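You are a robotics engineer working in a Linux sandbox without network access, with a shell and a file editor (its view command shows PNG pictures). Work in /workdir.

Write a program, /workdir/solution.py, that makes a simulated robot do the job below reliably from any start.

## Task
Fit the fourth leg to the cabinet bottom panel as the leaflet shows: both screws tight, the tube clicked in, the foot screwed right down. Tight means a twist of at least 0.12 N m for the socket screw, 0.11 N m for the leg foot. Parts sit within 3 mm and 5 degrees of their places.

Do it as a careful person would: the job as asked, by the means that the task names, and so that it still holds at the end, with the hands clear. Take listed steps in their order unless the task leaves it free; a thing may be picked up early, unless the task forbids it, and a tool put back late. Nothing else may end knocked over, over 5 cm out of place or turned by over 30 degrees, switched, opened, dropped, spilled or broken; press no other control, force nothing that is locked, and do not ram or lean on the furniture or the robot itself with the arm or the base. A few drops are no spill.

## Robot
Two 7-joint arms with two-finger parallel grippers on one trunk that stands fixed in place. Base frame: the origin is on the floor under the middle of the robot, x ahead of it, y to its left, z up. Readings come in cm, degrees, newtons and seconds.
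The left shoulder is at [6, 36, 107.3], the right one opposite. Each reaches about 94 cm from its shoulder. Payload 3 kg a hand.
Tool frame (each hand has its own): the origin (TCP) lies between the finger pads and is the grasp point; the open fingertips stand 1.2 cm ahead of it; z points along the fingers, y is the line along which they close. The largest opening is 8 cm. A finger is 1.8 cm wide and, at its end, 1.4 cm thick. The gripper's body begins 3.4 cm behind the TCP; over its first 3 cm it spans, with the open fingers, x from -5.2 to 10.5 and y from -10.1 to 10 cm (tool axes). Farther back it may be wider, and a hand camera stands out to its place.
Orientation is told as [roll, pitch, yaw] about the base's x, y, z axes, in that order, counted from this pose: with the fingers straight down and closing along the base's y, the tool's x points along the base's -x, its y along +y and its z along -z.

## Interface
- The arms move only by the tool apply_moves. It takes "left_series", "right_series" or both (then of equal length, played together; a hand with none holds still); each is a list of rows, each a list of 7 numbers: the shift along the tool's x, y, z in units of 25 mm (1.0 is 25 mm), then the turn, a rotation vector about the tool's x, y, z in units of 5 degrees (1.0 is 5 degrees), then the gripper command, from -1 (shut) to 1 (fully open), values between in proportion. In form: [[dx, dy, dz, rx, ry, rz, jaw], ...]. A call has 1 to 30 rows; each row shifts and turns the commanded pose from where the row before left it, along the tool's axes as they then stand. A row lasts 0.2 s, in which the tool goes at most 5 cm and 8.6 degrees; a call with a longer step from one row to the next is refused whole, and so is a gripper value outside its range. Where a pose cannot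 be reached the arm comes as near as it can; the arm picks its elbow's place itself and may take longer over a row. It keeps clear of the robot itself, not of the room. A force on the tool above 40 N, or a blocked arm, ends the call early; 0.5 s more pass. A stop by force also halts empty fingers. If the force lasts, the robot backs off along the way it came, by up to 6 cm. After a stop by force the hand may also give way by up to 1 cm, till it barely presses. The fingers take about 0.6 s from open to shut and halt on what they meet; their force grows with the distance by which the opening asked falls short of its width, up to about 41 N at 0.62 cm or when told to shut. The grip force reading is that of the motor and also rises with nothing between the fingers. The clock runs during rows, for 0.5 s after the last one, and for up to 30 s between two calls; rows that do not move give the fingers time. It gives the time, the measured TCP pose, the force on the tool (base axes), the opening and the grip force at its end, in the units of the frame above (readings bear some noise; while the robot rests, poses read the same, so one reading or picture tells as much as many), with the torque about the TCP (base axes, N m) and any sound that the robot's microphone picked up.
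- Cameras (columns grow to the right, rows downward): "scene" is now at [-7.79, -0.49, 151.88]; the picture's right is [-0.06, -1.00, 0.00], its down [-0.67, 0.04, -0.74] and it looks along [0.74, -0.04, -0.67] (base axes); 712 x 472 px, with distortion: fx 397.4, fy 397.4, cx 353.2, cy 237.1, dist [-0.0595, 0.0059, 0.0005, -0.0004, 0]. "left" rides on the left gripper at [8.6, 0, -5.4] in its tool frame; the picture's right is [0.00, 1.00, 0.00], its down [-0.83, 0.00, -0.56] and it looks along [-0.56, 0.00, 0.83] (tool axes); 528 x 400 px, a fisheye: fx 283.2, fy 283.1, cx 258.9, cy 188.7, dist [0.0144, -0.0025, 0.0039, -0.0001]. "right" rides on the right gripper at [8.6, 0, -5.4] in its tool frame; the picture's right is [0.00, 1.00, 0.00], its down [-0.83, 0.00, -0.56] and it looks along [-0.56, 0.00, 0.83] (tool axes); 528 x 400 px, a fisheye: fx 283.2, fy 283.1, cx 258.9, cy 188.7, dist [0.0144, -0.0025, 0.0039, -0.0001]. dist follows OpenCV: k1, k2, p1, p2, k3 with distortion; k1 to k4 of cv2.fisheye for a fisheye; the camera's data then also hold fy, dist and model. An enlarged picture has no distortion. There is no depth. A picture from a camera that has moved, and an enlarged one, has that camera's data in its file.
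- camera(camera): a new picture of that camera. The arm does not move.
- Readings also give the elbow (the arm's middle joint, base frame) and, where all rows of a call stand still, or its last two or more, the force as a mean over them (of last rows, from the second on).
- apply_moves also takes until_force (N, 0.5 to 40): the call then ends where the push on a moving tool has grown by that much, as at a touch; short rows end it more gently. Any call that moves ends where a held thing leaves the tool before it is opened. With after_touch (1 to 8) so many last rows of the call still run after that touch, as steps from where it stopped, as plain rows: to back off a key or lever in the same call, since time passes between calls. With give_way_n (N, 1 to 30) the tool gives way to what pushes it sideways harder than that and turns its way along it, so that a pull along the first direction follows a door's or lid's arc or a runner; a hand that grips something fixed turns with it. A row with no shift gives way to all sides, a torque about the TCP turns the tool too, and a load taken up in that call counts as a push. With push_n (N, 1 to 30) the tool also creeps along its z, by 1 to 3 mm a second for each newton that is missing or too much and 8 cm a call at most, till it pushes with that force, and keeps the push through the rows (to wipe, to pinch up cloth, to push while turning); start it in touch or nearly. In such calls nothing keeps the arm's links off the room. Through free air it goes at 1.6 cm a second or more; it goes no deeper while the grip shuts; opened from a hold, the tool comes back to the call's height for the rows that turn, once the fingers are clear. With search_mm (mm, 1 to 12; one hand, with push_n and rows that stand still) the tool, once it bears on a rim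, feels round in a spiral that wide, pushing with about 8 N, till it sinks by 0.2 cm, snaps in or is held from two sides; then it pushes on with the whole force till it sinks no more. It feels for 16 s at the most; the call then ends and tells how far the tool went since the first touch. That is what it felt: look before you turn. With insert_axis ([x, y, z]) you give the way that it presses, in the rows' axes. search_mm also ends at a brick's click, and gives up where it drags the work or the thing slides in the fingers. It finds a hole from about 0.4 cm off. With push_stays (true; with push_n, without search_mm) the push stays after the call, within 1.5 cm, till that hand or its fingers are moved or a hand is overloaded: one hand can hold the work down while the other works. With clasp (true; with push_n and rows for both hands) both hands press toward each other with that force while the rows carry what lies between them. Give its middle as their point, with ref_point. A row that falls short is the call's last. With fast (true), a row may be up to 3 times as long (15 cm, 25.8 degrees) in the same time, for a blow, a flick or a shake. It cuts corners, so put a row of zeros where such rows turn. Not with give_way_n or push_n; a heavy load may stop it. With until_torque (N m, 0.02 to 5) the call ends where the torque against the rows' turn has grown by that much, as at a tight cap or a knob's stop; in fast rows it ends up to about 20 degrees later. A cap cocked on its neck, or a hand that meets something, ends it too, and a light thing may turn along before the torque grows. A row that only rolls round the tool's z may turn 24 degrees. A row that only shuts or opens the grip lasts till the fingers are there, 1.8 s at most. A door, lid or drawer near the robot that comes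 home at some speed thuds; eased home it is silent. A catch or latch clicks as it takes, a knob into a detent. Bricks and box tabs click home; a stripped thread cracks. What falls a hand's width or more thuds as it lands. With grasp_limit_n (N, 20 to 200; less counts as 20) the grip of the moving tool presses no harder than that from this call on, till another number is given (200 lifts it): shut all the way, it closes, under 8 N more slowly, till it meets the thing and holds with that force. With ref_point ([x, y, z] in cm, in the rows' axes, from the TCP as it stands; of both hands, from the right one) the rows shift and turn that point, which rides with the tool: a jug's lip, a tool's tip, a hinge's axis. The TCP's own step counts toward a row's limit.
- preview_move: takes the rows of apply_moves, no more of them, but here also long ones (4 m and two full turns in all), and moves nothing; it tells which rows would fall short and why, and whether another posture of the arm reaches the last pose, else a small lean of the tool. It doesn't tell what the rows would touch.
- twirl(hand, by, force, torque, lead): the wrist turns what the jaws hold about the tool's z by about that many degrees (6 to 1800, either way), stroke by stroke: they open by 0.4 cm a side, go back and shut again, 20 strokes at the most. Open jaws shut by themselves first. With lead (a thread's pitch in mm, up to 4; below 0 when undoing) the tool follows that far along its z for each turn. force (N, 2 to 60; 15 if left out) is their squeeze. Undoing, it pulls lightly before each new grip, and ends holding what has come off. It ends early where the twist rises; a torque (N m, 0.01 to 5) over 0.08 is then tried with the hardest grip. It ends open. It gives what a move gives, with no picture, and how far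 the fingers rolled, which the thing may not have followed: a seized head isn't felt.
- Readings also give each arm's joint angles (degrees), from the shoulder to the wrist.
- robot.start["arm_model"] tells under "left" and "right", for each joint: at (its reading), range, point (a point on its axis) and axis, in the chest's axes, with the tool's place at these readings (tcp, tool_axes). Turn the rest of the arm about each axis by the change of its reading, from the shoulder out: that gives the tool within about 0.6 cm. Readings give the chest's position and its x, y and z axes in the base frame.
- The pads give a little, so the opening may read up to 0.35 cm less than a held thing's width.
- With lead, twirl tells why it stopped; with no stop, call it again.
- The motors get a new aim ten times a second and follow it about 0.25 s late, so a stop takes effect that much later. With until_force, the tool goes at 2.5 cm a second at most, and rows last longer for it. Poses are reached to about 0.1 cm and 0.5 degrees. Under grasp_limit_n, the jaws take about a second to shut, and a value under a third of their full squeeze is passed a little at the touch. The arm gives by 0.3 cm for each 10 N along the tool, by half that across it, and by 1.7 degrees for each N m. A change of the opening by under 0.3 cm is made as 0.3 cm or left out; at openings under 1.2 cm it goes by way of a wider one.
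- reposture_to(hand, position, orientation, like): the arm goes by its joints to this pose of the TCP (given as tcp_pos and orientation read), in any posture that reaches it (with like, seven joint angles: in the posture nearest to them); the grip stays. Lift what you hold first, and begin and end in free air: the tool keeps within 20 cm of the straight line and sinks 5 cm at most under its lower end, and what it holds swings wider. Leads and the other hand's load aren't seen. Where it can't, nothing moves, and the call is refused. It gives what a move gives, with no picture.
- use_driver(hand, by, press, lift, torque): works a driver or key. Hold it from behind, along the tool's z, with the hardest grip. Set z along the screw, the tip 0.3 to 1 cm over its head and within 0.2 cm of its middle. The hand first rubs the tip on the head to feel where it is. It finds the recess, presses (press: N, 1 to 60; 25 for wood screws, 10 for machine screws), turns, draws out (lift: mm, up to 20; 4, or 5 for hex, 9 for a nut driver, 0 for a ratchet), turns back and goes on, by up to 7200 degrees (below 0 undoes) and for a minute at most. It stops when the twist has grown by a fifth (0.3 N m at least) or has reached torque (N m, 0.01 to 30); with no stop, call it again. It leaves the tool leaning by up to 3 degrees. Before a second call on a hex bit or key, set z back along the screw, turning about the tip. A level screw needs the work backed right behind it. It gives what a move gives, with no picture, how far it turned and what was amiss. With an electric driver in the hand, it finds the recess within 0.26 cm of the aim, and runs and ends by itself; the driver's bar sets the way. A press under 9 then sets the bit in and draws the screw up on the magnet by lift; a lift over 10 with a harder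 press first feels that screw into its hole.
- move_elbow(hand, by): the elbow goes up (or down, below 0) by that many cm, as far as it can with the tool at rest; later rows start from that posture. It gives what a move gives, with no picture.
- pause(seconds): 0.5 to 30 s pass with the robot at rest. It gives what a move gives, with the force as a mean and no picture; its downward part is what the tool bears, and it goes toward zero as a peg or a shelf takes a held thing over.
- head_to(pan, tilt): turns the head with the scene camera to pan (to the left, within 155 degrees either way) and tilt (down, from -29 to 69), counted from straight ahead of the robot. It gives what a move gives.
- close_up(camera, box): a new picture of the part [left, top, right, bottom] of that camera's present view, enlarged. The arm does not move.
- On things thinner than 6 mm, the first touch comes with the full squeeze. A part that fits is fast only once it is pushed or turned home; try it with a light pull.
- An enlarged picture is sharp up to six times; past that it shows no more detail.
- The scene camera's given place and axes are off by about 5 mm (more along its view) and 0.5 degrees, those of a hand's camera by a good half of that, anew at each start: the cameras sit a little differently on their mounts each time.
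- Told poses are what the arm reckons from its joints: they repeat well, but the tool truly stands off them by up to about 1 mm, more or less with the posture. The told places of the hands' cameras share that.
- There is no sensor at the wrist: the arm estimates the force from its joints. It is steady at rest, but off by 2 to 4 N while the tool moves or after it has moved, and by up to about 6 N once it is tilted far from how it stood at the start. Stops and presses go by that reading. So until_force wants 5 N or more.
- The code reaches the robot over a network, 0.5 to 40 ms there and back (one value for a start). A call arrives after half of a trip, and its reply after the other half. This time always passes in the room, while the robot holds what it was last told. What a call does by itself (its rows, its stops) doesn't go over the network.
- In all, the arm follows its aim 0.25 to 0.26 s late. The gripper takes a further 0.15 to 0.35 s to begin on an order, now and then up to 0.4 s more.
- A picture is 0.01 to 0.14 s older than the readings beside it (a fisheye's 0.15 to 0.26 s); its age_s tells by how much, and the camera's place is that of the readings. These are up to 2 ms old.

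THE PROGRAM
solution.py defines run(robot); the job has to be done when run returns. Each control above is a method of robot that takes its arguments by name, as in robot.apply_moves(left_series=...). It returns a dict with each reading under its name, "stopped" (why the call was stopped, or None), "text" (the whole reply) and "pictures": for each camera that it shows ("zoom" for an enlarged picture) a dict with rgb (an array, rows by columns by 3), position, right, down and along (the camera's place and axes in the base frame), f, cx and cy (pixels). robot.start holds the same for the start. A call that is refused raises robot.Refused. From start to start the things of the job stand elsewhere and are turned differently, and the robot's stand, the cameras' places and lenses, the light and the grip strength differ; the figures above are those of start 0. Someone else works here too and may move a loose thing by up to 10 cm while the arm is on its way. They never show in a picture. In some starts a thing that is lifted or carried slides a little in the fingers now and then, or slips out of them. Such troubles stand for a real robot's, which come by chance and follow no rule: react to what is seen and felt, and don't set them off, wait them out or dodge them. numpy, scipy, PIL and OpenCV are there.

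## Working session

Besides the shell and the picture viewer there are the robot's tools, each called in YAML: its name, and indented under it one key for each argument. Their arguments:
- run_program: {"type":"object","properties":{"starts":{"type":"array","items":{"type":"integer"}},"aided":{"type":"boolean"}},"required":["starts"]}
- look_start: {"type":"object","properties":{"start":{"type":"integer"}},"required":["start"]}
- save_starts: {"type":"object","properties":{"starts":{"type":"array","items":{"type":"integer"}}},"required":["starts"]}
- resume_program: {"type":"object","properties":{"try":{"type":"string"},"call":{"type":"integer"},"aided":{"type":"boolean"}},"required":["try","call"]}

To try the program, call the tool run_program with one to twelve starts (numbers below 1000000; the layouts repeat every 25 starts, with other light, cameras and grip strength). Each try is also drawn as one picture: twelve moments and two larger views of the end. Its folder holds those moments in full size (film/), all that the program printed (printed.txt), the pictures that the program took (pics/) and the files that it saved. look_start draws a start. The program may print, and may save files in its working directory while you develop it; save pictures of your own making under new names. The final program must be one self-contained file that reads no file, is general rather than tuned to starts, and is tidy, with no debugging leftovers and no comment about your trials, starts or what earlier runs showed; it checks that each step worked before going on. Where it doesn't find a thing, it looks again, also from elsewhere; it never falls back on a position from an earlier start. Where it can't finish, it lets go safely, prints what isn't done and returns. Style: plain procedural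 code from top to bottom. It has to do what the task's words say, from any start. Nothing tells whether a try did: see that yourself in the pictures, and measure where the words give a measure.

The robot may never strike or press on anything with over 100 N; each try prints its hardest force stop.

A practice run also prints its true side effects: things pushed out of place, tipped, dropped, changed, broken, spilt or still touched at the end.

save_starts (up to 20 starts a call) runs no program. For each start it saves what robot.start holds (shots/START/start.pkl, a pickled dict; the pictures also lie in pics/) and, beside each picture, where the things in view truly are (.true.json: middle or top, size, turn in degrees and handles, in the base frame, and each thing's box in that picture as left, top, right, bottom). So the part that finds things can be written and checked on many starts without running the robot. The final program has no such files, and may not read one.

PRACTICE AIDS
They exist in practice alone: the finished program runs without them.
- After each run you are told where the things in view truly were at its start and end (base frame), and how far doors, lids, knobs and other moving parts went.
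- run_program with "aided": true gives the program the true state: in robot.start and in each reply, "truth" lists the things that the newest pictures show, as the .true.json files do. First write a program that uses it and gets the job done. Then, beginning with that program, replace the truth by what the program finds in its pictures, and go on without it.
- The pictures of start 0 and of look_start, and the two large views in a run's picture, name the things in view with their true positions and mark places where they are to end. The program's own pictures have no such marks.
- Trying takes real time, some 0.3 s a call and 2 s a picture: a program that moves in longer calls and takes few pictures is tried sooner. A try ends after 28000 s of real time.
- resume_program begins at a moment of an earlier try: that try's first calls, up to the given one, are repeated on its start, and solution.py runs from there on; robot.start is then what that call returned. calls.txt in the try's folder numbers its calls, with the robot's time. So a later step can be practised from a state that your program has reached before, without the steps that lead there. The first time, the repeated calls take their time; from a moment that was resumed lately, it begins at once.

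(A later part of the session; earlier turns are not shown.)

```bash
cd /workdir; cat src/c_motion.py src/d_looking.py
```

```text
# ---------------------------------------------------------------- moving

class Trouble(Exception):
    """A step did not go as it should."""


class Slip(Trouble):
    """The load has left the hand."""


class BlockEmpty(Trouble):
    """No screw stands in the screw block."""


DOWN = turn(Y, 180)                           # the tool with its fingers straight down
SIDE = {'left': 1, 'right': -1}
OTHER = {'left': 'right', 'right': 'left'}
SHOULDER = {hand: np.array([6, 36 * side, 107.3]) for hand, side in SIDE.items()}
REACH = 71.0                                  # from the shoulder to the wrist, with the elbow still bent
HAND_BODY = [slab('any', 4.2, 20.4, -7, -3.4), slab('any', 6.4, 20.4, -11, -7), rod('any', 9.6, -24, -11),
             slab('any', 2.3, 3.6, -8, -4.5, x=-4.15), slab('any', 7.6, 3.2, -8.2, -4.9, x=7.4)]
READINGS = {}                                 # the robot and its latest readings
OPENING = {'left': 8.0, 'right': 8.0}         # the openings last asked for


def command(name, **arguments):
    robot = READINGS['robot']
    try:
        reply = getattr(robot, name)(**arguments)
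    except robot.Refused as refusal:
        raise Trouble(f'{name} was refused: {refusal}')
    READINGS.update(reply)
    return reply


def tool(hand):
    pose = shift(*READINGS[f'{hand}_tcp_pos'])
    pose[:3, :3] = Rotation.from_euler('xyz', READINGS[f'{hand}_orientation'], degrees=True).as_matrix()
    return pose @ DOWN


def width(hand):
    return READINGS[f'{hand}_grip_width']


def pointing(position, yaw=0.0, lean=0.0, roll=0.0):
    """A tool pose. With a lean above zero the camera's side goes down; a roll lowers one finger."""
    return shift(*position) @ turn(Z, yaw) @ turn(X, roll) @ turn(Y, -lean) @ DOWN


def fingers(opening):
    return [slab('any', length, thick, bottom, top, y=side * (opening + thick) / 2) for side in (-1, 1)
            for length, thick, bottom, top in ((1.3, 1.45, 0.8, 1.25), (1.8, 1.45, -0.7, 0.8), (2.0, 2.0, -2, -0.7),
                                               (2.2, 2.6, -3.4, -2))]


@functools.lru_cache(None)
def hand_skin(opening):
    return skin(fingers(opening) + HAND_BODY)


@functools.lru_cache(None)
def thing_skin(name):
    return skin(SHAPES[name], 1.2)


def room(points, ignore=()):
    """The least distance from the points to the things on the table."""
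    least = min(3.0, BACK_EDGE - points[:, 0].max())
    for name, pose in PLACES.items():
        if name not in ignore:
            corners = outline(SHAPES[name], pose)
            near = np.all((points > corners.min(0) - least) & (points < corners.max(0) + least), axis=1)
            if near.any():
                least = min(least, gaps(points[near], SHAPES[name], pose).min())
    return least


def clearance(hand, pose, opening, load=None, ignore=()):
    """The room that a hand and its load have at the pose. The table counts as a little farther off."""
    points = hand_skin(round(opening, 1))
    if load:
        points = np.vstack([points, apply(load[1], thing_skin(load[0]))])
    points = apply(pose, points)
    height = points[:, 2].min() - TABLE
    return min(room(points, ignore), 8 * height)


def stretch(hand, pose):
    """The distance from the shoulder to the wrist."""
    arm = pose[..., :3, 3] - 20.7 * pose[..., :3, 2] - SHOULDER[hand]
    along = np.sum(arm * pose[..., :3, 2], axis=-1)
    return np.hypot(along, np.sqrt(np.sum(arm * arm, axis=-1) - along ** 2) - 8.8)


def posture(hand, pose, wrist=-45.0):
    """The pose as position, twist and lean, and about the angle that the last joint has in it.

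    Of the twists that give this pose, the one is taken that brings the last joint nearest to wrist.
    """
    tilt = swing(-Z, pose[:3, 2])
    twist = heading(-(inv(tilt) @ pose)[:3, 0])
    azimuth = heading(apply(pose, [0, 0, -20.7]) - SHOULDER[hand])
    sideways = turn_vector(tilt) @ turn(Z, azimuth)[:3, 0]
    joint = SIDE[hand] * (twist - azimuth + 0.9 * sideways)
    turns = round((wrist - joint) / 360)
    lean = apply(turn(Z, -twist), turn_vector(tilt))
    return np.r_[pose[:3, 3], twist + 360 * turns * SIDE[hand], lean[:2]], joint + 360 * turns


def present_posture(hand):
    return posture(hand, tool(hand), READINGS[f'{hand}_joint angles'][6])[0]


def posture_pose(values):
    return shift(*values[:3]) @ turn(Z, values[3]) @ turn([*values[4:], 0]) @ DOWN


def effort(hand, pose):
    """A cost for poses near the arm's limits, infinite for those beyond them. After trouble, the wrist may go farther."""
    length = stretch(hand, pose)
    if length > REACH or angle_between(pose[:3, 2], -Z) > 63:
        return np.inf
    off = abs(posture(hand, pose)[1] + 45)
    return np.inf if off > 146 + 10 * repeats() else max(off - 115, 0) / 15 + 0.5 * max(length - REACH + 2.5, 0) ** 2


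def repeats():
    """How often the latest trouble has come in the present step."""
    return TROUBLES.count(TROUBLES[-1]) if TROUBLES else 0


def strain(hand, poses, opening, load=None, ignore=(), needed=0.25):
    """A cost for poses that are hard to reach or have little room, infinite for impossible ones."""
    cost = max(effort(hand, pose) for pose in poses)
    least = 3.0
    for pose in poses:
        if cost == np.inf or least < needed:
            break
        least = min(least, clearance(hand, pose, opening, load, ignore))
    return np.inf if least < needed else cost + 8 * max(1.6 - least, 0) ** 2


def best_first(options, penalty):
    """Go through (cost, option) pairs in the order of cost plus penalty, which is reckoned only as needed."""
    heap = [(cost, number, False, option) for number, (cost, option) in enumerate(options) if cost < np.inf]
    heapq.heapify(heap)
    while heap:
        cost, number, rated, option = heapq.heappop(heap)
        if rated:
            yield cost, option
        elif (extra := penalty(option)) < np.inf:
            heapq.heappush(heap, (cost + extra, number, True, option))


def detour(hand, pose):
    """A small cost for the way from the hand's present pose."""
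    if stretch(hand, pose) > REACH:
        return np.inf
    way = posture(hand, pose)[0] - present_posture(hand)
    return min(norm(way[:3]), 10) / 10 + norm(way[3:]) / 90


def rows_along(hand, poses):
    steps = [inv(start) @ end for start, end in zip([tool(hand)] + poses, poses)]
    return [[*map(float, step[:3, 3] / 2.5), *map(float, turn_vector(step) / 5), OPENING[hand] / 4 - 1]
            for step in steps]


def lose(hand):
    """Note that the load has left the hand. Gives its name."""
    name, in_hand = HELD.pop(hand)
    LET_GO[name].append(middle(SHAPES[name], tool(hand) @ in_hand))
    return name


def follow(hand, rows, **options):
    """Play the rows. Gives the last reply; a stop that was not asked for is trouble."""
    for first in range(0, len(rows), 30):
        reply = command('apply_moves', **{f'{hand}_series': rows[first:first + 30]}, **options)
        stop = reply['stopped'] or ''
        if 'left the tool' in stop and hand in HELD:
            raise Slip(f'the {lose(hand)} slipped out of the {hand} hand')
        if stop and not options:
            raise Trouble(stop)
        if stop:
            break
    return reply


def move(hand, goal, step=3.0, **options):
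    """Go straight to the goal. Gives True if the move was ended by a touch."""
    start = tool(hand)
    way, rotation = goal[:3, 3] - start[:3, 3], turn_vector(goal @ inv(start))
    count = int(max(norm(way) / step, norm(rotation) / 8)) + 1
    poses = [shift(*way * share) @ about(start[:3, 3], turn(rotation, share)) @ start
             for share in np.linspace(0, 1, count + 1)[1:]]
    return bool(follow(hand, rows_along(hand, poses), **options)['stopped'])


def settle(hand, goal):
    """Go to the goal, and correct what the arm's readings show to be left."""
    for _ in range(3):
        move(hand, goal)
        if distance(tool(hand), goal) < 0.1 and turn_between(tool(hand), goal) < 0.6:
            return
    if distance(tool(hand), goal) > 0.3:
        raise Trouble(f'the {hand} hand does not reach its aim')


def set_opening(hand, opening, **options):
    OPENING[hand] = opening
    return follow(hand, [[0, 0, 0, 0, 0, 0, opening / 4 - 1]], **options)


def route(hand, goal, lift):
    """Poses on a way to the goal that rises by lift over the higher end and stays within reach."""
    start, end = present_posture(hand), posture(hand, goal)[0]
    corners = [start, end]
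    if lift is not None:
        top = max(start[2], end[2]) + lift
        corners[1:1] = [np.r_[corner[:2], top, corner[3:]] for corner in (start, end)]
    limit = max(REACH, stretch(hand, tool(hand)))
    poses = []
    for first, last in zip(corners, corners[1:]):
        way = last - first
        count = int(np.ceil(max(norm(way[:3]) / 4.2, norm(way[3:]) / 8)))
        for values in np.linspace(first, last, count + 1)[1:]:
            pose = posture_pose(values)
            inward = unit((SHOULDER[hand] - values[:3]) * [1, 1, 0])
            poses.append(shift(*inward * 1.1 * max(stretch(hand, pose) - limit, 0)) @ pose)
    return poses or [goal]


def within_reach(hand, poses):
    every = len(poses) // 28 + 1
    chosen = poses[every - 1:-2:every] + poses[-2:]
    reply = command('preview_move', **{f'{hand}_series': rows_along(hand, chosen)})
    return f'{hand} hand would fall short' not in reply


def travel(hand, goal, then=()):
    """Go to the goal over or past everything, if the arm can go on from there to the further poses.

    Gives False, without having moved, if there is no such way.
    """
    opening, load = max(OPENING[hand], width(hand)), HELD.get(hand)
    other = OTHER[hand]
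    blocking = [(fingers(width(other)) + HAND_BODY, tool(other))]
    if other in HELD:
        blocking.append((SHAPES[HELD[other][0]], tool(other) @ HELD[other][1]))

    def free(pose):
        points = apply(pose, hand_skin(round(opening, 1)))
        return min([clearance(hand, pose, opening, load)]
                   + [gaps(points, *thing).min() for thing in blocking if distance(pose, tool(other)) < 45])

    def clear(pose, margin):
        aside = [least - 0.3 + 0.15 * norm((pose - end)[:2, 3]) for end, least in ends]
        return free(pose) > min(margin, *aside)

    ends = [(pose, free(pose)) for pose in (tool(hand), goal)]
    previews = 0
    for margin, lift in itertools.product((2.0, 0.7), (None, 0, 3, 6, 10, 14, 19, 25)):
        poses = route(hand, goal, lift)
        # At its ends the hand may be close about something, so the way is checked more finely there.
        by_ends = [shift(*(next_pose - end)[:3, 3] * share) @ end for share in (0.25, 0.6)
                   for (end, _), next_pose in zip(ends, (poses[0], poses[-2:][0]))]
        if previews < 2 and all(clear(pose, margin) for pose in by_ends + poses):
            previews += 1
            if within_reach(hand, poses + list(then)):
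                follow(hand, rows_along(hand, poses))
                if distance(tool(hand), goal) > 1 or turn_between(tool(hand), goal) > 3:
                    move(hand, goal)
                return True
    return False


def go(hand, goal):
    if not travel(hand, goal):
        raise Trouble(f'the {hand} hand finds no way')


def reposture(hand, pose, like):
    """Go to the pose by the joints, through free air, into the posture that is most like the given one."""
    orientation = Rotation.from_matrix((pose @ DOWN)[:3, :3]).as_euler('xyz', degrees=True)
    command('reposture_to', hand=hand, position=pose[:3, 3].tolist(), orientation=orientation.tolist(), like=like)


def park(hand):
    """Take the hand to the side, with its elbow up, out of the other arm's way and out of the head camera's view.

    A load is kept over the table.
    """
    spot = np.array([40, 55 * SIDE[hand], 104])
    if hand in HELD:
        name, in_hand = HELD[hand]
        drop = tool(hand)[2, 3] - outline(SHAPES[name], tool(hand) @ in_hand)[:, 2].min()
        spot = np.array([EDGES['near'] + 12, np.clip(spot[1], EDGES['right'] + 12, EDGES['left'] - 12), TABLE + 17 + drop])
    if norm(tool(hand)[:3, 3] - spot) > 3:
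        _, _, _, twist, *lean = present_posture(hand)
        twist = np.clip(twist * SIDE[hand], -110, 90) * SIDE[hand]
        pose = posture_pose([*spot, twist, *(lean if hand in HELD else (0, 0))])
        arrived = travel(hand, pose)
        if not arrived:
            move(hand, shift(z=max(spot[2] + 6 - tool(hand)[2, 3], 0)) @ tool(hand))
        joints = READINGS[f'{hand}_joint angles']
        if not arrived or max(abs(joints[2]), abs(joints[4])) > 50 and hand not in HELD:
            reposture(hand, pose, [30 * SIDE[hand], -15, 0, 140, 0, 25, posture(hand, pose)[1]])

# ---------------------------------------------------------------- looking

LENSES = {}                                   # a full picture of each camera
MOUNTS = {}                                   # the told pose of each hand camera in its tool frame
FAULTS = {'scene': LEVEL, 'left': LEVEL, 'right': LEVEL}  # each camera's true pose, seen from its told one


def around(points, margin):
    """The corners of boxes about the points."""
    corners = np.array(list(itertools.product((-1, 1), repeat=3))) * margin
    return (np.atleast_2d(points)[:, None] + corners).reshape(-1, 3)


def look(camera, points):
    """An enlarged picture that shows the points, with the hand's own fingers and load marked as hidden."""
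    lens = LENSES[camera]
    if camera == 'scene':
        local = apply(inv(camera_pose(lens) @ FAULTS[camera]), points)
        flat = local[:, :2] / local[:, 2:]
    else:
        command('pause', seconds=0.5)
        local = apply(inv(tool(camera) @ MOUNTS[camera]), points)
        side = norm(local[:, :2], axis=1, keepdims=True) + 1e-6
        flat = local[:, :2] / side * np.arctan2(side, local[:, 2:])
    pixels = flat * lens['f'] + [lens['cx'], lens['cy']]
    size = np.array(lens['rgb'].shape[1::-1])
    low = np.clip(pixels.min(0), 0, size - 60)
    high = np.clip(pixels.max(0), low + 60, size)
    view = make_view(command('close_up', camera=camera, box=[int(edge) for edge in (*low, *high)])['pictures']['zoom'])
    if camera != 'scene':
        view['pose'][:3, 3] = (tool(camera) @ MOUNTS[camera])[:3, 3]
    view['pose'] = view['pose'] @ FAULTS[camera]
    if camera != 'scene':
        margin = int(0.12 * pixels_per_cm(view, tool(camera)[:3, 3]))
        view['fingers'] = view['hidden'] = silhouette(view, fingers(width(camera)), tool(camera) @ shift(z=-0.3), margin)
        if camera in HELD:
            name, in_hand = HELD[camera]
            view['hidden'] = view['fingers'] | silhouette(view, SHAPES[name], tool(camera) @ in_hand, margin)
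    return view


def loose(names):
    """Those of the things that should be lying somewhere on the table."""
    return [name for name in names if name not in DONE and all(name != load[0] for load in HELD.values())]


def survey():
    """Find everything with the head camera. What still is where it was known to be keeps its pose."""
< truncated lines 359-388 >
...        if (name in ('foot', 'tube') or name == sought and LET_GO[name] and name != 'panel') and shown > 0.9:
                other = search(view, evidence, name, possible_rests(name, middle(SHAPES[name], known), 6))
                if other[1] > 0.4:
                    fits.append(other)
            scores = [agreement(view, evidence, SHAPES[name], pose)[0] for pose, _ in fits]
            pose, share = fits[-1] if scores[-1] > 1.03 * scores[0] else fits[0]
            if share > (0.45 if name == 'tube' else 0.6):
                PLACES[name] = pose @ turn(X, 180) if name == 'tube' and pose[:3, 2] @ known[:3, 2] < 0 else pose
                seen.append(name)
        if shown > 0 and (name in seen or not judged):
            explain(view, evidence, name, PLACES[name])
    return seen, evidence


def sight(hand, name):
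    """Look at the thing from where the hand is. It is trouble if it is gone or has been moved."""
    before = middle(SHAPES[name], PLACES[name])
    view = look(hand, around(outline(SHAPES[name], PLACES[name]), [5, 5, 0]))
    seen, evidence = notice(view, name)
    if name not in seen:
        del PLACES[name]
        raise Trouble(f'the {name} is not where it was')
    if norm(middle(SHAPES[name], PLACES[name]) - before) > 4.5:
        raise Trouble(f'the {name} has been moved')
    return view, evidence


def view_poses(point, spot, yaws=range(0, 360, 15), leans=(0, -15, 15, -30, 30)):
    """Tool poses, with costs, that have the point at the given spot of the tool frame."""
    return [(abs(lean) / 8, pointing(point, yaw, lean) @ shift(*-np.array(spot, float))) for yaw in yaws for lean in leans]


def go_to_any(hand, options, ignore=()):
    """Go to the best of the poses. Gives that pose."""
    opening, load = max(OPENING[hand], width(hand)), HELD.get(hand)
    options = [(cost + detour(hand, pose), pose) for cost, pose in options]
    ranked = best_first(options, lambda pose: strain(hand, [pose], opening, load, ignore))
    for _, pose in itertools.islice(ranked, 8):
        if travel(hand, pose):
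            return pose
    raise Trouble(f'the {hand} hand finds no place to go to')


def inspect(name):
    """Look down on the thing with the nearer hand's camera, which tells better how it lies."""
    point = middle(SHAPES[name], PLACES[name])
    hand = 'right' if point[1] < 5 else 'left'
    park(OTHER[hand])
    go_to_any(hand, view_poses(point, (0, 0, 18 if name == 'driver' else 12)))
    sight(hand, name)


def ensure_known(name):
    """Find a thing whose place is not known: with the head camera, then from above with the hands' cameras."""
    if name not in PLACES:
        survey()
    for hand, y in (('right', -8), ('right', -32), ('left', 14), ('left', 42)):
        if name not in PLACES and hand not in HELD:
            park(OTHER[hand])
            spot = np.array([78, y, TABLE])
            go_to_any(hand, view_poses(spot, (-6, 0, 28), yaws=(0,), leans=(0, 15)))
            view = look(hand, around(spot, [22, 20, 0]))
            PLACES.update(seek(view, notice(view)[1], [name]))
    if name not in PLACES:
        raise Trouble(f'the {name} is not to be found')


def sight_holes():
    """Measure the seat's holes from where the left hand is. Gives the picture and the holes' pixels."""
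    view = look('left', around(seat()[:3, 3], [6.5, 6.5, 0]))
    found = find_holes(view, seat())
    if not found:
        del PLACES['panel']
        raise Trouble('the holes for the socket are not where they were')
    PLACES['panel'] = found[0] @ inv(SEAT)
    return view, found[1]


def align_head_camera():
    """Measure the seat, and shift all that the head camera has found by the error that it made there."""
    park('right')
    rough = seat()[:3, 3]
    go_to_any('left', view_poses(rough, (0, 0, 19)))
    sight_holes()
    error = shift(*seat()[:3, 3] - rough)
    PLACES.update({name: error @ pose for name, pose in PLACES.items() if name != 'panel'})
    EDGES.update(near=EDGES['near'] + error[0, 3], left=EDGES['left'] + error[1, 3], right=EDGES['right'] + error[1, 3])
    FAULTS['scene'] = inv(camera_pose(LENSES['scene'])) @ error @ camera_pose(LENSES['scene']) @ FAULTS['scene']


def calibrate_hand_camera():
    """Find how the left camera truly sits, from four views of the seat's holes."""
    park('right')
    point = seat()[:3, 3]

    def stations(yaw):
        return [pointing(point, yaw + half_turn) @ shift(*-np.array(spot))
                for half_turn, spot in ((0, (2, 4, 17)), (0, (0, 0, 5)), (-180, (0, 0, 5)), (-180, (2, 4, 17)))]

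    options = [(0, stations(yaw)) for yaw in range(0, 360, 10)]
    options = [(detour('left', poses[0]), poses) for _, poses in options]
    _, poses = next(best_first(options, lambda poses: strain('left', poses, 8)), (0, []))
    shots = []
    for pose in poses:
        go('left', pose)
        shots.append(sight_holes())
    if not shots:
        raise Trouble('the seat cannot be seen from all sides')

    def residuals(values):
        fault = shift(*values[:3]) @ turn(values[3:6])
        holes = apply(shift(*values[6:9]) @ seat() @ turn(Z, values[9]), PEG_HOLES + SCREW_HOLES)
        misses = [back_project(dict(view, pose=view['pose'] @ fault), pixels, holes[0, 2]) - holes for view, pixels in shots]
        return np.r_[np.ravel(misses) / 0.015, values[:3] / 0.3, values[3:6] / 0.4, values[8] / 0.04]

    fit = least_squares(residuals, np.zeros(10))
    if np.abs(fit.fun[:-7]).max() * 0.015 > 0.15:
        raise Trouble('the panel moved while it was measured')
    FAULTS['left'] = FAULTS['left'] @ shift(*fit.x[:3]) @ turn(fit.x[3:6])
    PLACES['panel'] = shift(*fit.x[6:9]) @ seat() @ turn(Z, fit.x[9]) @ inv(SEAT)


def sight_seat(yaws=range(0, 360, 15)):
    """Look past the left hand's load at the seat, and measure the holes or the socket there."""
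    load = HELD.get('left')
    depth = max(11, outline(SHAPES[load[0]], load[1])[:, 2].max() + (TUBE_TOP + 3 if 'tube' in DONE else 6)) if load else 11
    go_to_any('left', view_poses(seat()[:3, 3], (5, 0, depth), yaws, (0, 15)))
    if 'socket' not in DONE:
        return sight_holes()[0]
    view = look('left', around(outline(SHAPES['socket'], seat()), [1.2, 1.2, 0]))
    pose, share = fit_socket(view, seat())
    if share < 0.5:
        del PLACES['panel']
        raise Trouble('the socket is not where it was')
    PLACES['panel'] = pose @ inv(SEAT)
    return view


def fit_socket(view, expected):
    if 'tube' in DONE:
        view = dict(view, hidden=view['hidden'] | silhouette(view, leg()[2:3], expected, 12))
    return fit_outline(view, SHAPES['socket'], slid(expected), (0.5, 0.5, 5), (1.2, 0.5, 0.2, 0.1))


def show_load(margin):
    """Hold the left hand's load over the white panel. Gives a picture of its end."""
    name, in_hand = HELD['left']
    points = outline(SHAPES[name], in_hand)
    tip = np.array([0, 0, points[:, 2].max()])
    sight_line = tip - MOUNTS['left'][:3, 3]
    options = [(cost + height / 6 + norm(spot) / 8, pose)
               for spot in ((0, 0), (2, -4), (-2, -4), (3, 0), (-3, 0), (2, 4), (-2, 4)) for height in (2, 5, 9)
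               for cost, pose in view_poses(apply(PLACES['panel'], (*spot, PANEL_TOP)),
                                            tip + sight_line * height / sight_line[2], range(0, 360, 30), (0, 15))]
    go_to_any('left', options)
    view = look('left', around(apply(tool('left'), points[points[:, 2] > tip[2] - 4.5]), margin))
    view['hidden'] = view['fingers'] | silhouette(view, SHAPES['panel'][2:], PLACES['panel'], 8)
    return view


def measure_load():
    """See how the left hand's load sits in the fingers."""
    name, in_hand = HELD['left']
    view = show_load(2.0 if name == 'driver' else 0.9)
    here = tool('left')

    def posed(values):
        return here @ shift(*values[:3]) @ about(0.6 * Z, turn([*values[3:5], 0])) @ in_hand @ turn(Z, values[5])

    if name == 'driver':
        tip, contrast = find_tip(view, here @ in_hand)
        pivot = apply(here, -6 * Z)
        pose = about(pivot, swing(apply(here, in_hand[:3, 3]) - pivot, tip - pivot)) @ here @ in_hand
        shown = contrast > 0.025
    else:
        spreads = (0.05, 0.06, 0.1, 15, 5, 5) if name == 'screw' else (0.25, 0.06, 0.4, 1, 7, 7)
        pose, share = fit_outline(view, SHAPES[name], posed, spreads, (0.8, 0.4, 0.2, 0.1))
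        shown = share > 0.35
        if name == 'screw':
            # Its hole sets a slightly leaning screw straight, so the hand need not make up for all of the lean.
            lean = turn_vector(swing(pose[:3, 2], (here @ in_hand)[:3, 2]))
            pose = about(pose[:3, 3], turn(unit(lean), min(norm(lean) / 2, 2.5))) @ pose
    if not shown:
        raise Trouble(f'the {name} does not show in the fingers as it should')
    HELD['left'] = name, inv(here) @ pose


def sight_tool_block():
    """Look down on the tool block with the right camera. The driver stands in its middle."""
    park('left')
    go_to_any('right', view_poses(apply(PLACES['tool block'], 7 * Z), (-14, 0, 22), (0, 15, -15), (0, 15)))
    sight('right', 'tool block')
    block = PLACES['tool block']
    PLACES['driver'] = shift(*block[:3, 3]) @ turn(Z, wrap(heading(block[:3, 0]), 90)) @ STANCES['driver'][0]


def check_driver(hand, name):
    """Seen from the side, the driver's distance is unsure, so this only checks that it is still there."""
    known = PLACES[name]
    sight(hand, name)
    if distance(PLACES[name], known) > 2:
        raise Trouble('the driver has been moved')
    PLACES[name] = known


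def screws_in_block(view, evidence):
    """The poses of the screws that stand in their block. They may lean in their holes."""
    block = PLACES['screw block']
    evidence = {'steel': np.where(silhouette(view, SHAPES['screw block'][1:], block), evidence['steel'], -0.3)}
    shown = [rod('steel', 0.57, 0.8, 1.6)] + SHAPES['screw'][2:]
    fits = [refine(view, evidence, shown, lambda values: shift(*values[:2]) @ block @ shift(*stand)
                   @ about(0.3 * Z, turn([*values[2:], 0])), (0.06, 0.06, 12, 12), stiffness=0.01) for stand in SCREW_STANDS]
    return [pose for pose, share in fits if share > 0.5 and angle_between(pose[:3, 2], Z) < 32]


def sight_screw(hand, name):
    """Look at the screw block, and measure the screw that is nearest to the one aimed at.

    A leaning screw is noted as upright over its tip, with y along its lean: fingers that close that way set it straight.
    """
    screws = screws_in_block(*sight(hand, 'screw block'))
    if not screws:
        raise BlockEmpty('there is no screw in the block')
    pose = min(screws, key=lambda pose: distance(pose, PLACES[name]))
    height, across = (0.2, pose[:3, 2]) if angle_between(pose[:3, 2], Z) > 6.5 else (1.8, tool(hand)[:3, 1])
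    PLACES[name] = shift(*apply(pose, height * Z) - height * Z) @ turn(Z, heading(across) - 90)


def sight_fallen_screw(hand, name, least=0.0):
    """Correct the fallen screw's pose. Gives False if it does not show from where the hand is."""
    point = middle(SHAPES[name], PLACES[name])
    pose, likeness = spot_screw(look(hand, around(point, [3.5, 3.5, 0])), point, least)
    if likeness > 0.22:
        PLACES[name] = pose
    return likeness > 0.22


def find_fallen_screw():
    """Look down from all sides where a screw has left the hand or may have been knocked over, then farther off."""
    park('right')
    points = LET_GO['screw'][:-4:-1] + [PLACES['screw block'][:3, 3]]
    stations = [(point, yaw) for yaw in (-120, 60, -30, 150) for point in points]
    stations += [(points[0] + (x, y, 0), -90) for x, y in ((0, 22), (0, -22), (-16, 10), (-16, -10), (12, 10), (12, -10))]
    for point, yaw in stations:
        PLACES.pop('screw', None)
        point = np.array([*point[:2], TABLE])
        with contextlib.suppress(Trouble):
            go_to_any('left', view_poses(point, (0, 0, 20), range(yaw - 45, yaw + 46, 15), (0, 15, -15)))
            pose, likeness = spot_screw(look('left', around(point, [15, 15, 0])), point, 0.21)
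            if likeness > 0.2:
                point = middle(SHAPES['screw'], pose)
                options = [(cost + depth / 3 - 6 * min(room(np.linspace(point, (aim @ MOUNTS['left'])[:3, 3], 15)[2:]), 1.2), aim)
                           for depth in (9, 14) for cost, aim in view_poses(point, (3, 0, depth))]
                go_to_any('left', options)
                PLACES['screw'] = pose
                if sight_fallen_screw('left', 'screw', 0.01 if pose[2, 2] < -0.5 else 0):
                    LET_GO['screw'].append(point)
                    return
    raise Trouble('a screw is not to be found')


def sight_stand(stand):
    """Look past the left hand's load at a hole of the screw block. Gives the pose of a screw that stands in it."""
    mouth = apply(PLACES['screw block'], (*stand[:2], 3))
    go_to_any('left', view_poses(mouth, (6, 0, 9), leans=(0, 15)))
    spots = [centre for centre, _ in round_spots(look('left', around(mouth, [2, 2, 0])), mouth) if norm(centre - mouth) < 1.5]
    if not spots:
        raise Trouble('the screw block is not where it was')
    return shift(*spots[0][:2], TABLE + stand[2])


def end_views(hand):
    """Tool poses, with costs, from which the camera has a free view of an end of the tube."""
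    ends = [end for end in (PLACES['tube'], PLACES['tube'] @ turn(X, 180)) if end[2, 2] > -0.5]
    for end, azimuth, elevation, yaw in itertools.product(ends, (0, -25, 25), (40, 55, 68), range(0, 360, 30)):
        point = apply(end, [0, 0, TUBE_LENGTH / 2])
        bearing = heading(end[:3, 2] if end[2, 2] < 0.5 else SHOULDER[hand] - point) + azimuth
        way = (turn(Z, bearing) @ turn(Y, -elevation))[:3, 0]
        upright = pointing(point, yaw)
        aim = swing((upright @ MOUNTS[hand] @ turn(X, 10))[:3, 2], -way) @ upright
        aim[:3, 3] += point + 15 * way - (aim @ MOUNTS[hand])[:3, 3]
        if room(point + np.outer(range(2, 15), way), ['tube']) > 1.8:
            yield abs(azimuth) / 20 + elevation / 8 + angle_between(aim[:3, 2], -Z) / 20, aim


def face_tube():
    """Look at one end of the tube, and turn its known pose so that z points to the countersunk end."""
    for _ in range(3):
        axis = PLACES['tube'][:3, 2]
        hand = 'right' if PLACES['tube'][1, 3] < 10 else 'left'
        park(OTHER[hand])
        go_to_any(hand, list(end_views(hand)))
        sight(hand, 'tube')
        if abs(PLACES['tube'][:3, 2] @ axis) > 0.9:
            break
    else:
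        raise Trouble('the tube does not lie as it seemed')
    eye = (tool(hand) @ MOUNTS[hand])[:3, 3]
    pose = max((PLACES['tube'], PLACES['tube'] @ turn(X, 180)), key=lambda pose: pose[:3, 2] @ (eye - pose[:3, 3]))
    end = pose @ shift(z=TUBE_LENGTH / 2)
    view = look(hand, around(end[:3, 3], 1.9))
    countersunk = fit_tube_end(view, end, COUNTERSUNK_END) > fit_tube_end(view, end, CHAMFERED_END) - 0.06
    PLACES['tube'] = pose if countersunk else pose @ turn(X, 180)
```

```bash
cd /workdir; sed -n 140,205p src/b_vision.py; echo ......; sed -n 42,82p src/d_looking.py
```

```text
    extent = np.ptp(outline(SHAPES[name], pose), axis=0)[:2].max()
    step = min(0.8, extent / 8)
    return refine(view, evidence, SHAPES[name], slid(pose), (step, step, 125 * step / extent), tolerance=0.05)


def search(view, evidence, name, rests):
    """Try the thing in all headings, for each stance at its spots, and refine the best tries."""
    parts = [part for part in SHAPES[name] if part['colour'] != 'any']
    main = max(parts, key=lambda part: len(part['inner']))
    limit = np.array(view['light'].shape[::-1]) - 1

    def votes(part, pose, spots):
        pixels = project(view, spots[:, None] + apply(pose, part['inner']))
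        inside = np.all((pixels >= 0) & (pixels <= limit), axis=-1)
        pixels = np.clip(pixels, 0, limit).astype(int)
        return evidence[part['colour']][pixels[..., 1], pixels[..., 0]] * inside

    fits = []
    for stance, spots in rests:
        spots = spots[np.mean(votes(main, stance, spots) > 0, axis=1) > 0.15]
        tries = []
        for yaw in range(0, 360, 12) if len(spots) else ():
            pose = turn(Z, yaw) @ stance
            scores = np.hstack([votes(part, pose, spots) for part in parts]).mean(1)
            tries += [shift(*spot) @ pose for spot in spots[np.argsort(-scores)[:4]]]
        chosen = []
        for pose in sorted(tries, key=lambda pose: -agreement(view, evidence, SHAPES[name], pose)[0]):
            if len(chosen) < 4 and all(distance(pose, other) > 3 or turn_between(pose, other) > 40 for other in chosen):
                chosen.append(pose)
        fits += [refine_standing(view, evidence, name, pose) for pose in chosen]
    return max(fits, default=(None, -1.0), key=lambda fit: agreement(view, evidence, SHAPES[name], fit[0])[0])


def explain(view, evidence, name, pose):
    """Take the pixels that a thing accounts for out of the evidence for other things."""
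    parts = SHAPES[name][2:] if name == 'panel' else SHAPES[name]
    for colour in {part['colour'] for part in parts}:
        mask = silhouette(view, [part for part in parts if part['colour'] == colour], pose, 2)
        for key in ('wood', 'lit wood') if 'wood' in colour else ('grey', 'black', 'orange'):
            evidence[key][mask] = np.minimum(evidence[key][mask], -0.2)


def rim_points(view, parts, pose):
    """Points on the shape's visible outline, in its own frame, and the outward way at each in the picture."""
    points, normals = [], []
    for part in parts:
        pixels = project(view, apply(pose, part['outline']))
        ring = cv2.convexHull(pixels.astype(np.float32), returnPoints=False).ravel()
        for start, end in zip(ring, np.roll(ring, -1)):
            edge = pixels[end] - pixels[start]
            count = int(norm(edge) / 6 + 0.7)
            for share in (np.arange(count) + 0.5) / max(count, 1):
                points.append(part['outline'][start] * (1 - share) + part['outline'][end] * share)
                normals.append(unit([edge[1], -edge[0]]))
    if not points:
        return points, normals
    points, normals = np.array(points), np.array(normals)
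    covered = silhouette(view, parts, pose) | view['hidden']
    beside = project(view, apply(pose, points)) + 3 * normals
    visible = in_picture(view, apply(pose, points), 8) & (sample(covered, beside) < 0.5)
    return points[visible], normals[visible]


def fit_outline(view, parts, posed, spreads, reaches):
    """Fit a shape's outline to the edges of something dark on a light ground.

......
def loose(names):
    """Those of the things that should be lying somewhere on the table."""
    return [name for name in names if name not in DONE and all(name != load[0] for load in HELD.values())]


def survey():
    """Find everything with the head camera. What still is where it was known to be keeps its pose."""
    for hand in SIDE:
        park(hand)
    left, right = EDGES.get('left', 66), EDGES.get('right', -60)
    corners = [(53, min(left, 75), TABLE), (53, max(right, -65), TABLE), (95, 0, TABLE + 24)]
    view = look('scene', np.array(corners))
    evidence = table_evidence(view)
    for name in [name for name in THINGS if name in PLACES]:
        pose, share = refine_standing(view, evidence, name, PLACES[name])
        if share > 0.45 and np.abs(outline(SHAPES[name], pose) - outline(SHAPES[name], PLACES[name])).max() < 2:
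            explain(view, evidence, name, pose)
        else:
            del PLACES[name]
    for names in SEARCH_ORDER:
        for name, pose in seek(view, evidence, [name for name in loose(names) if name not in PLACES]).items():
            PLACES[name] = pose
            explain(view, evidence, name, pose)


def notice(view, sought=None):
    """Correct the poses of the things that a hand camera's picture shows. Gives the names of those seen."""
    evidence = table_evidence(view)
    seen = []
    for name in [name for name in THINGS if name in PLACES]:
        known = PLACES[name]
        points = apply(known, np.vstack([part['inner'] for part in SHAPES[name] if part['colour'] != 'any']))
        shown = in_picture(view, points).mean()
        judged = shown > 0.45 and (name == sought or name not in ('panel', 'driver'))
        if judged:
            fits = [refine_standing(view, evidence, name, known)]
            if (name in ('foot', 'tube') or name == sought and LET_GO[name] and name != 'panel') and shown > 0.9:
                other = search(view, evidence, name, possible_rests(name, middle(SHAPES[name], known), 6))
                if other[1] > 0.4:
                    fits.append(other)
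            scores = [agreement(view, evidence, SHAPES[name], pose)[0] for pose, _ in fits]
```

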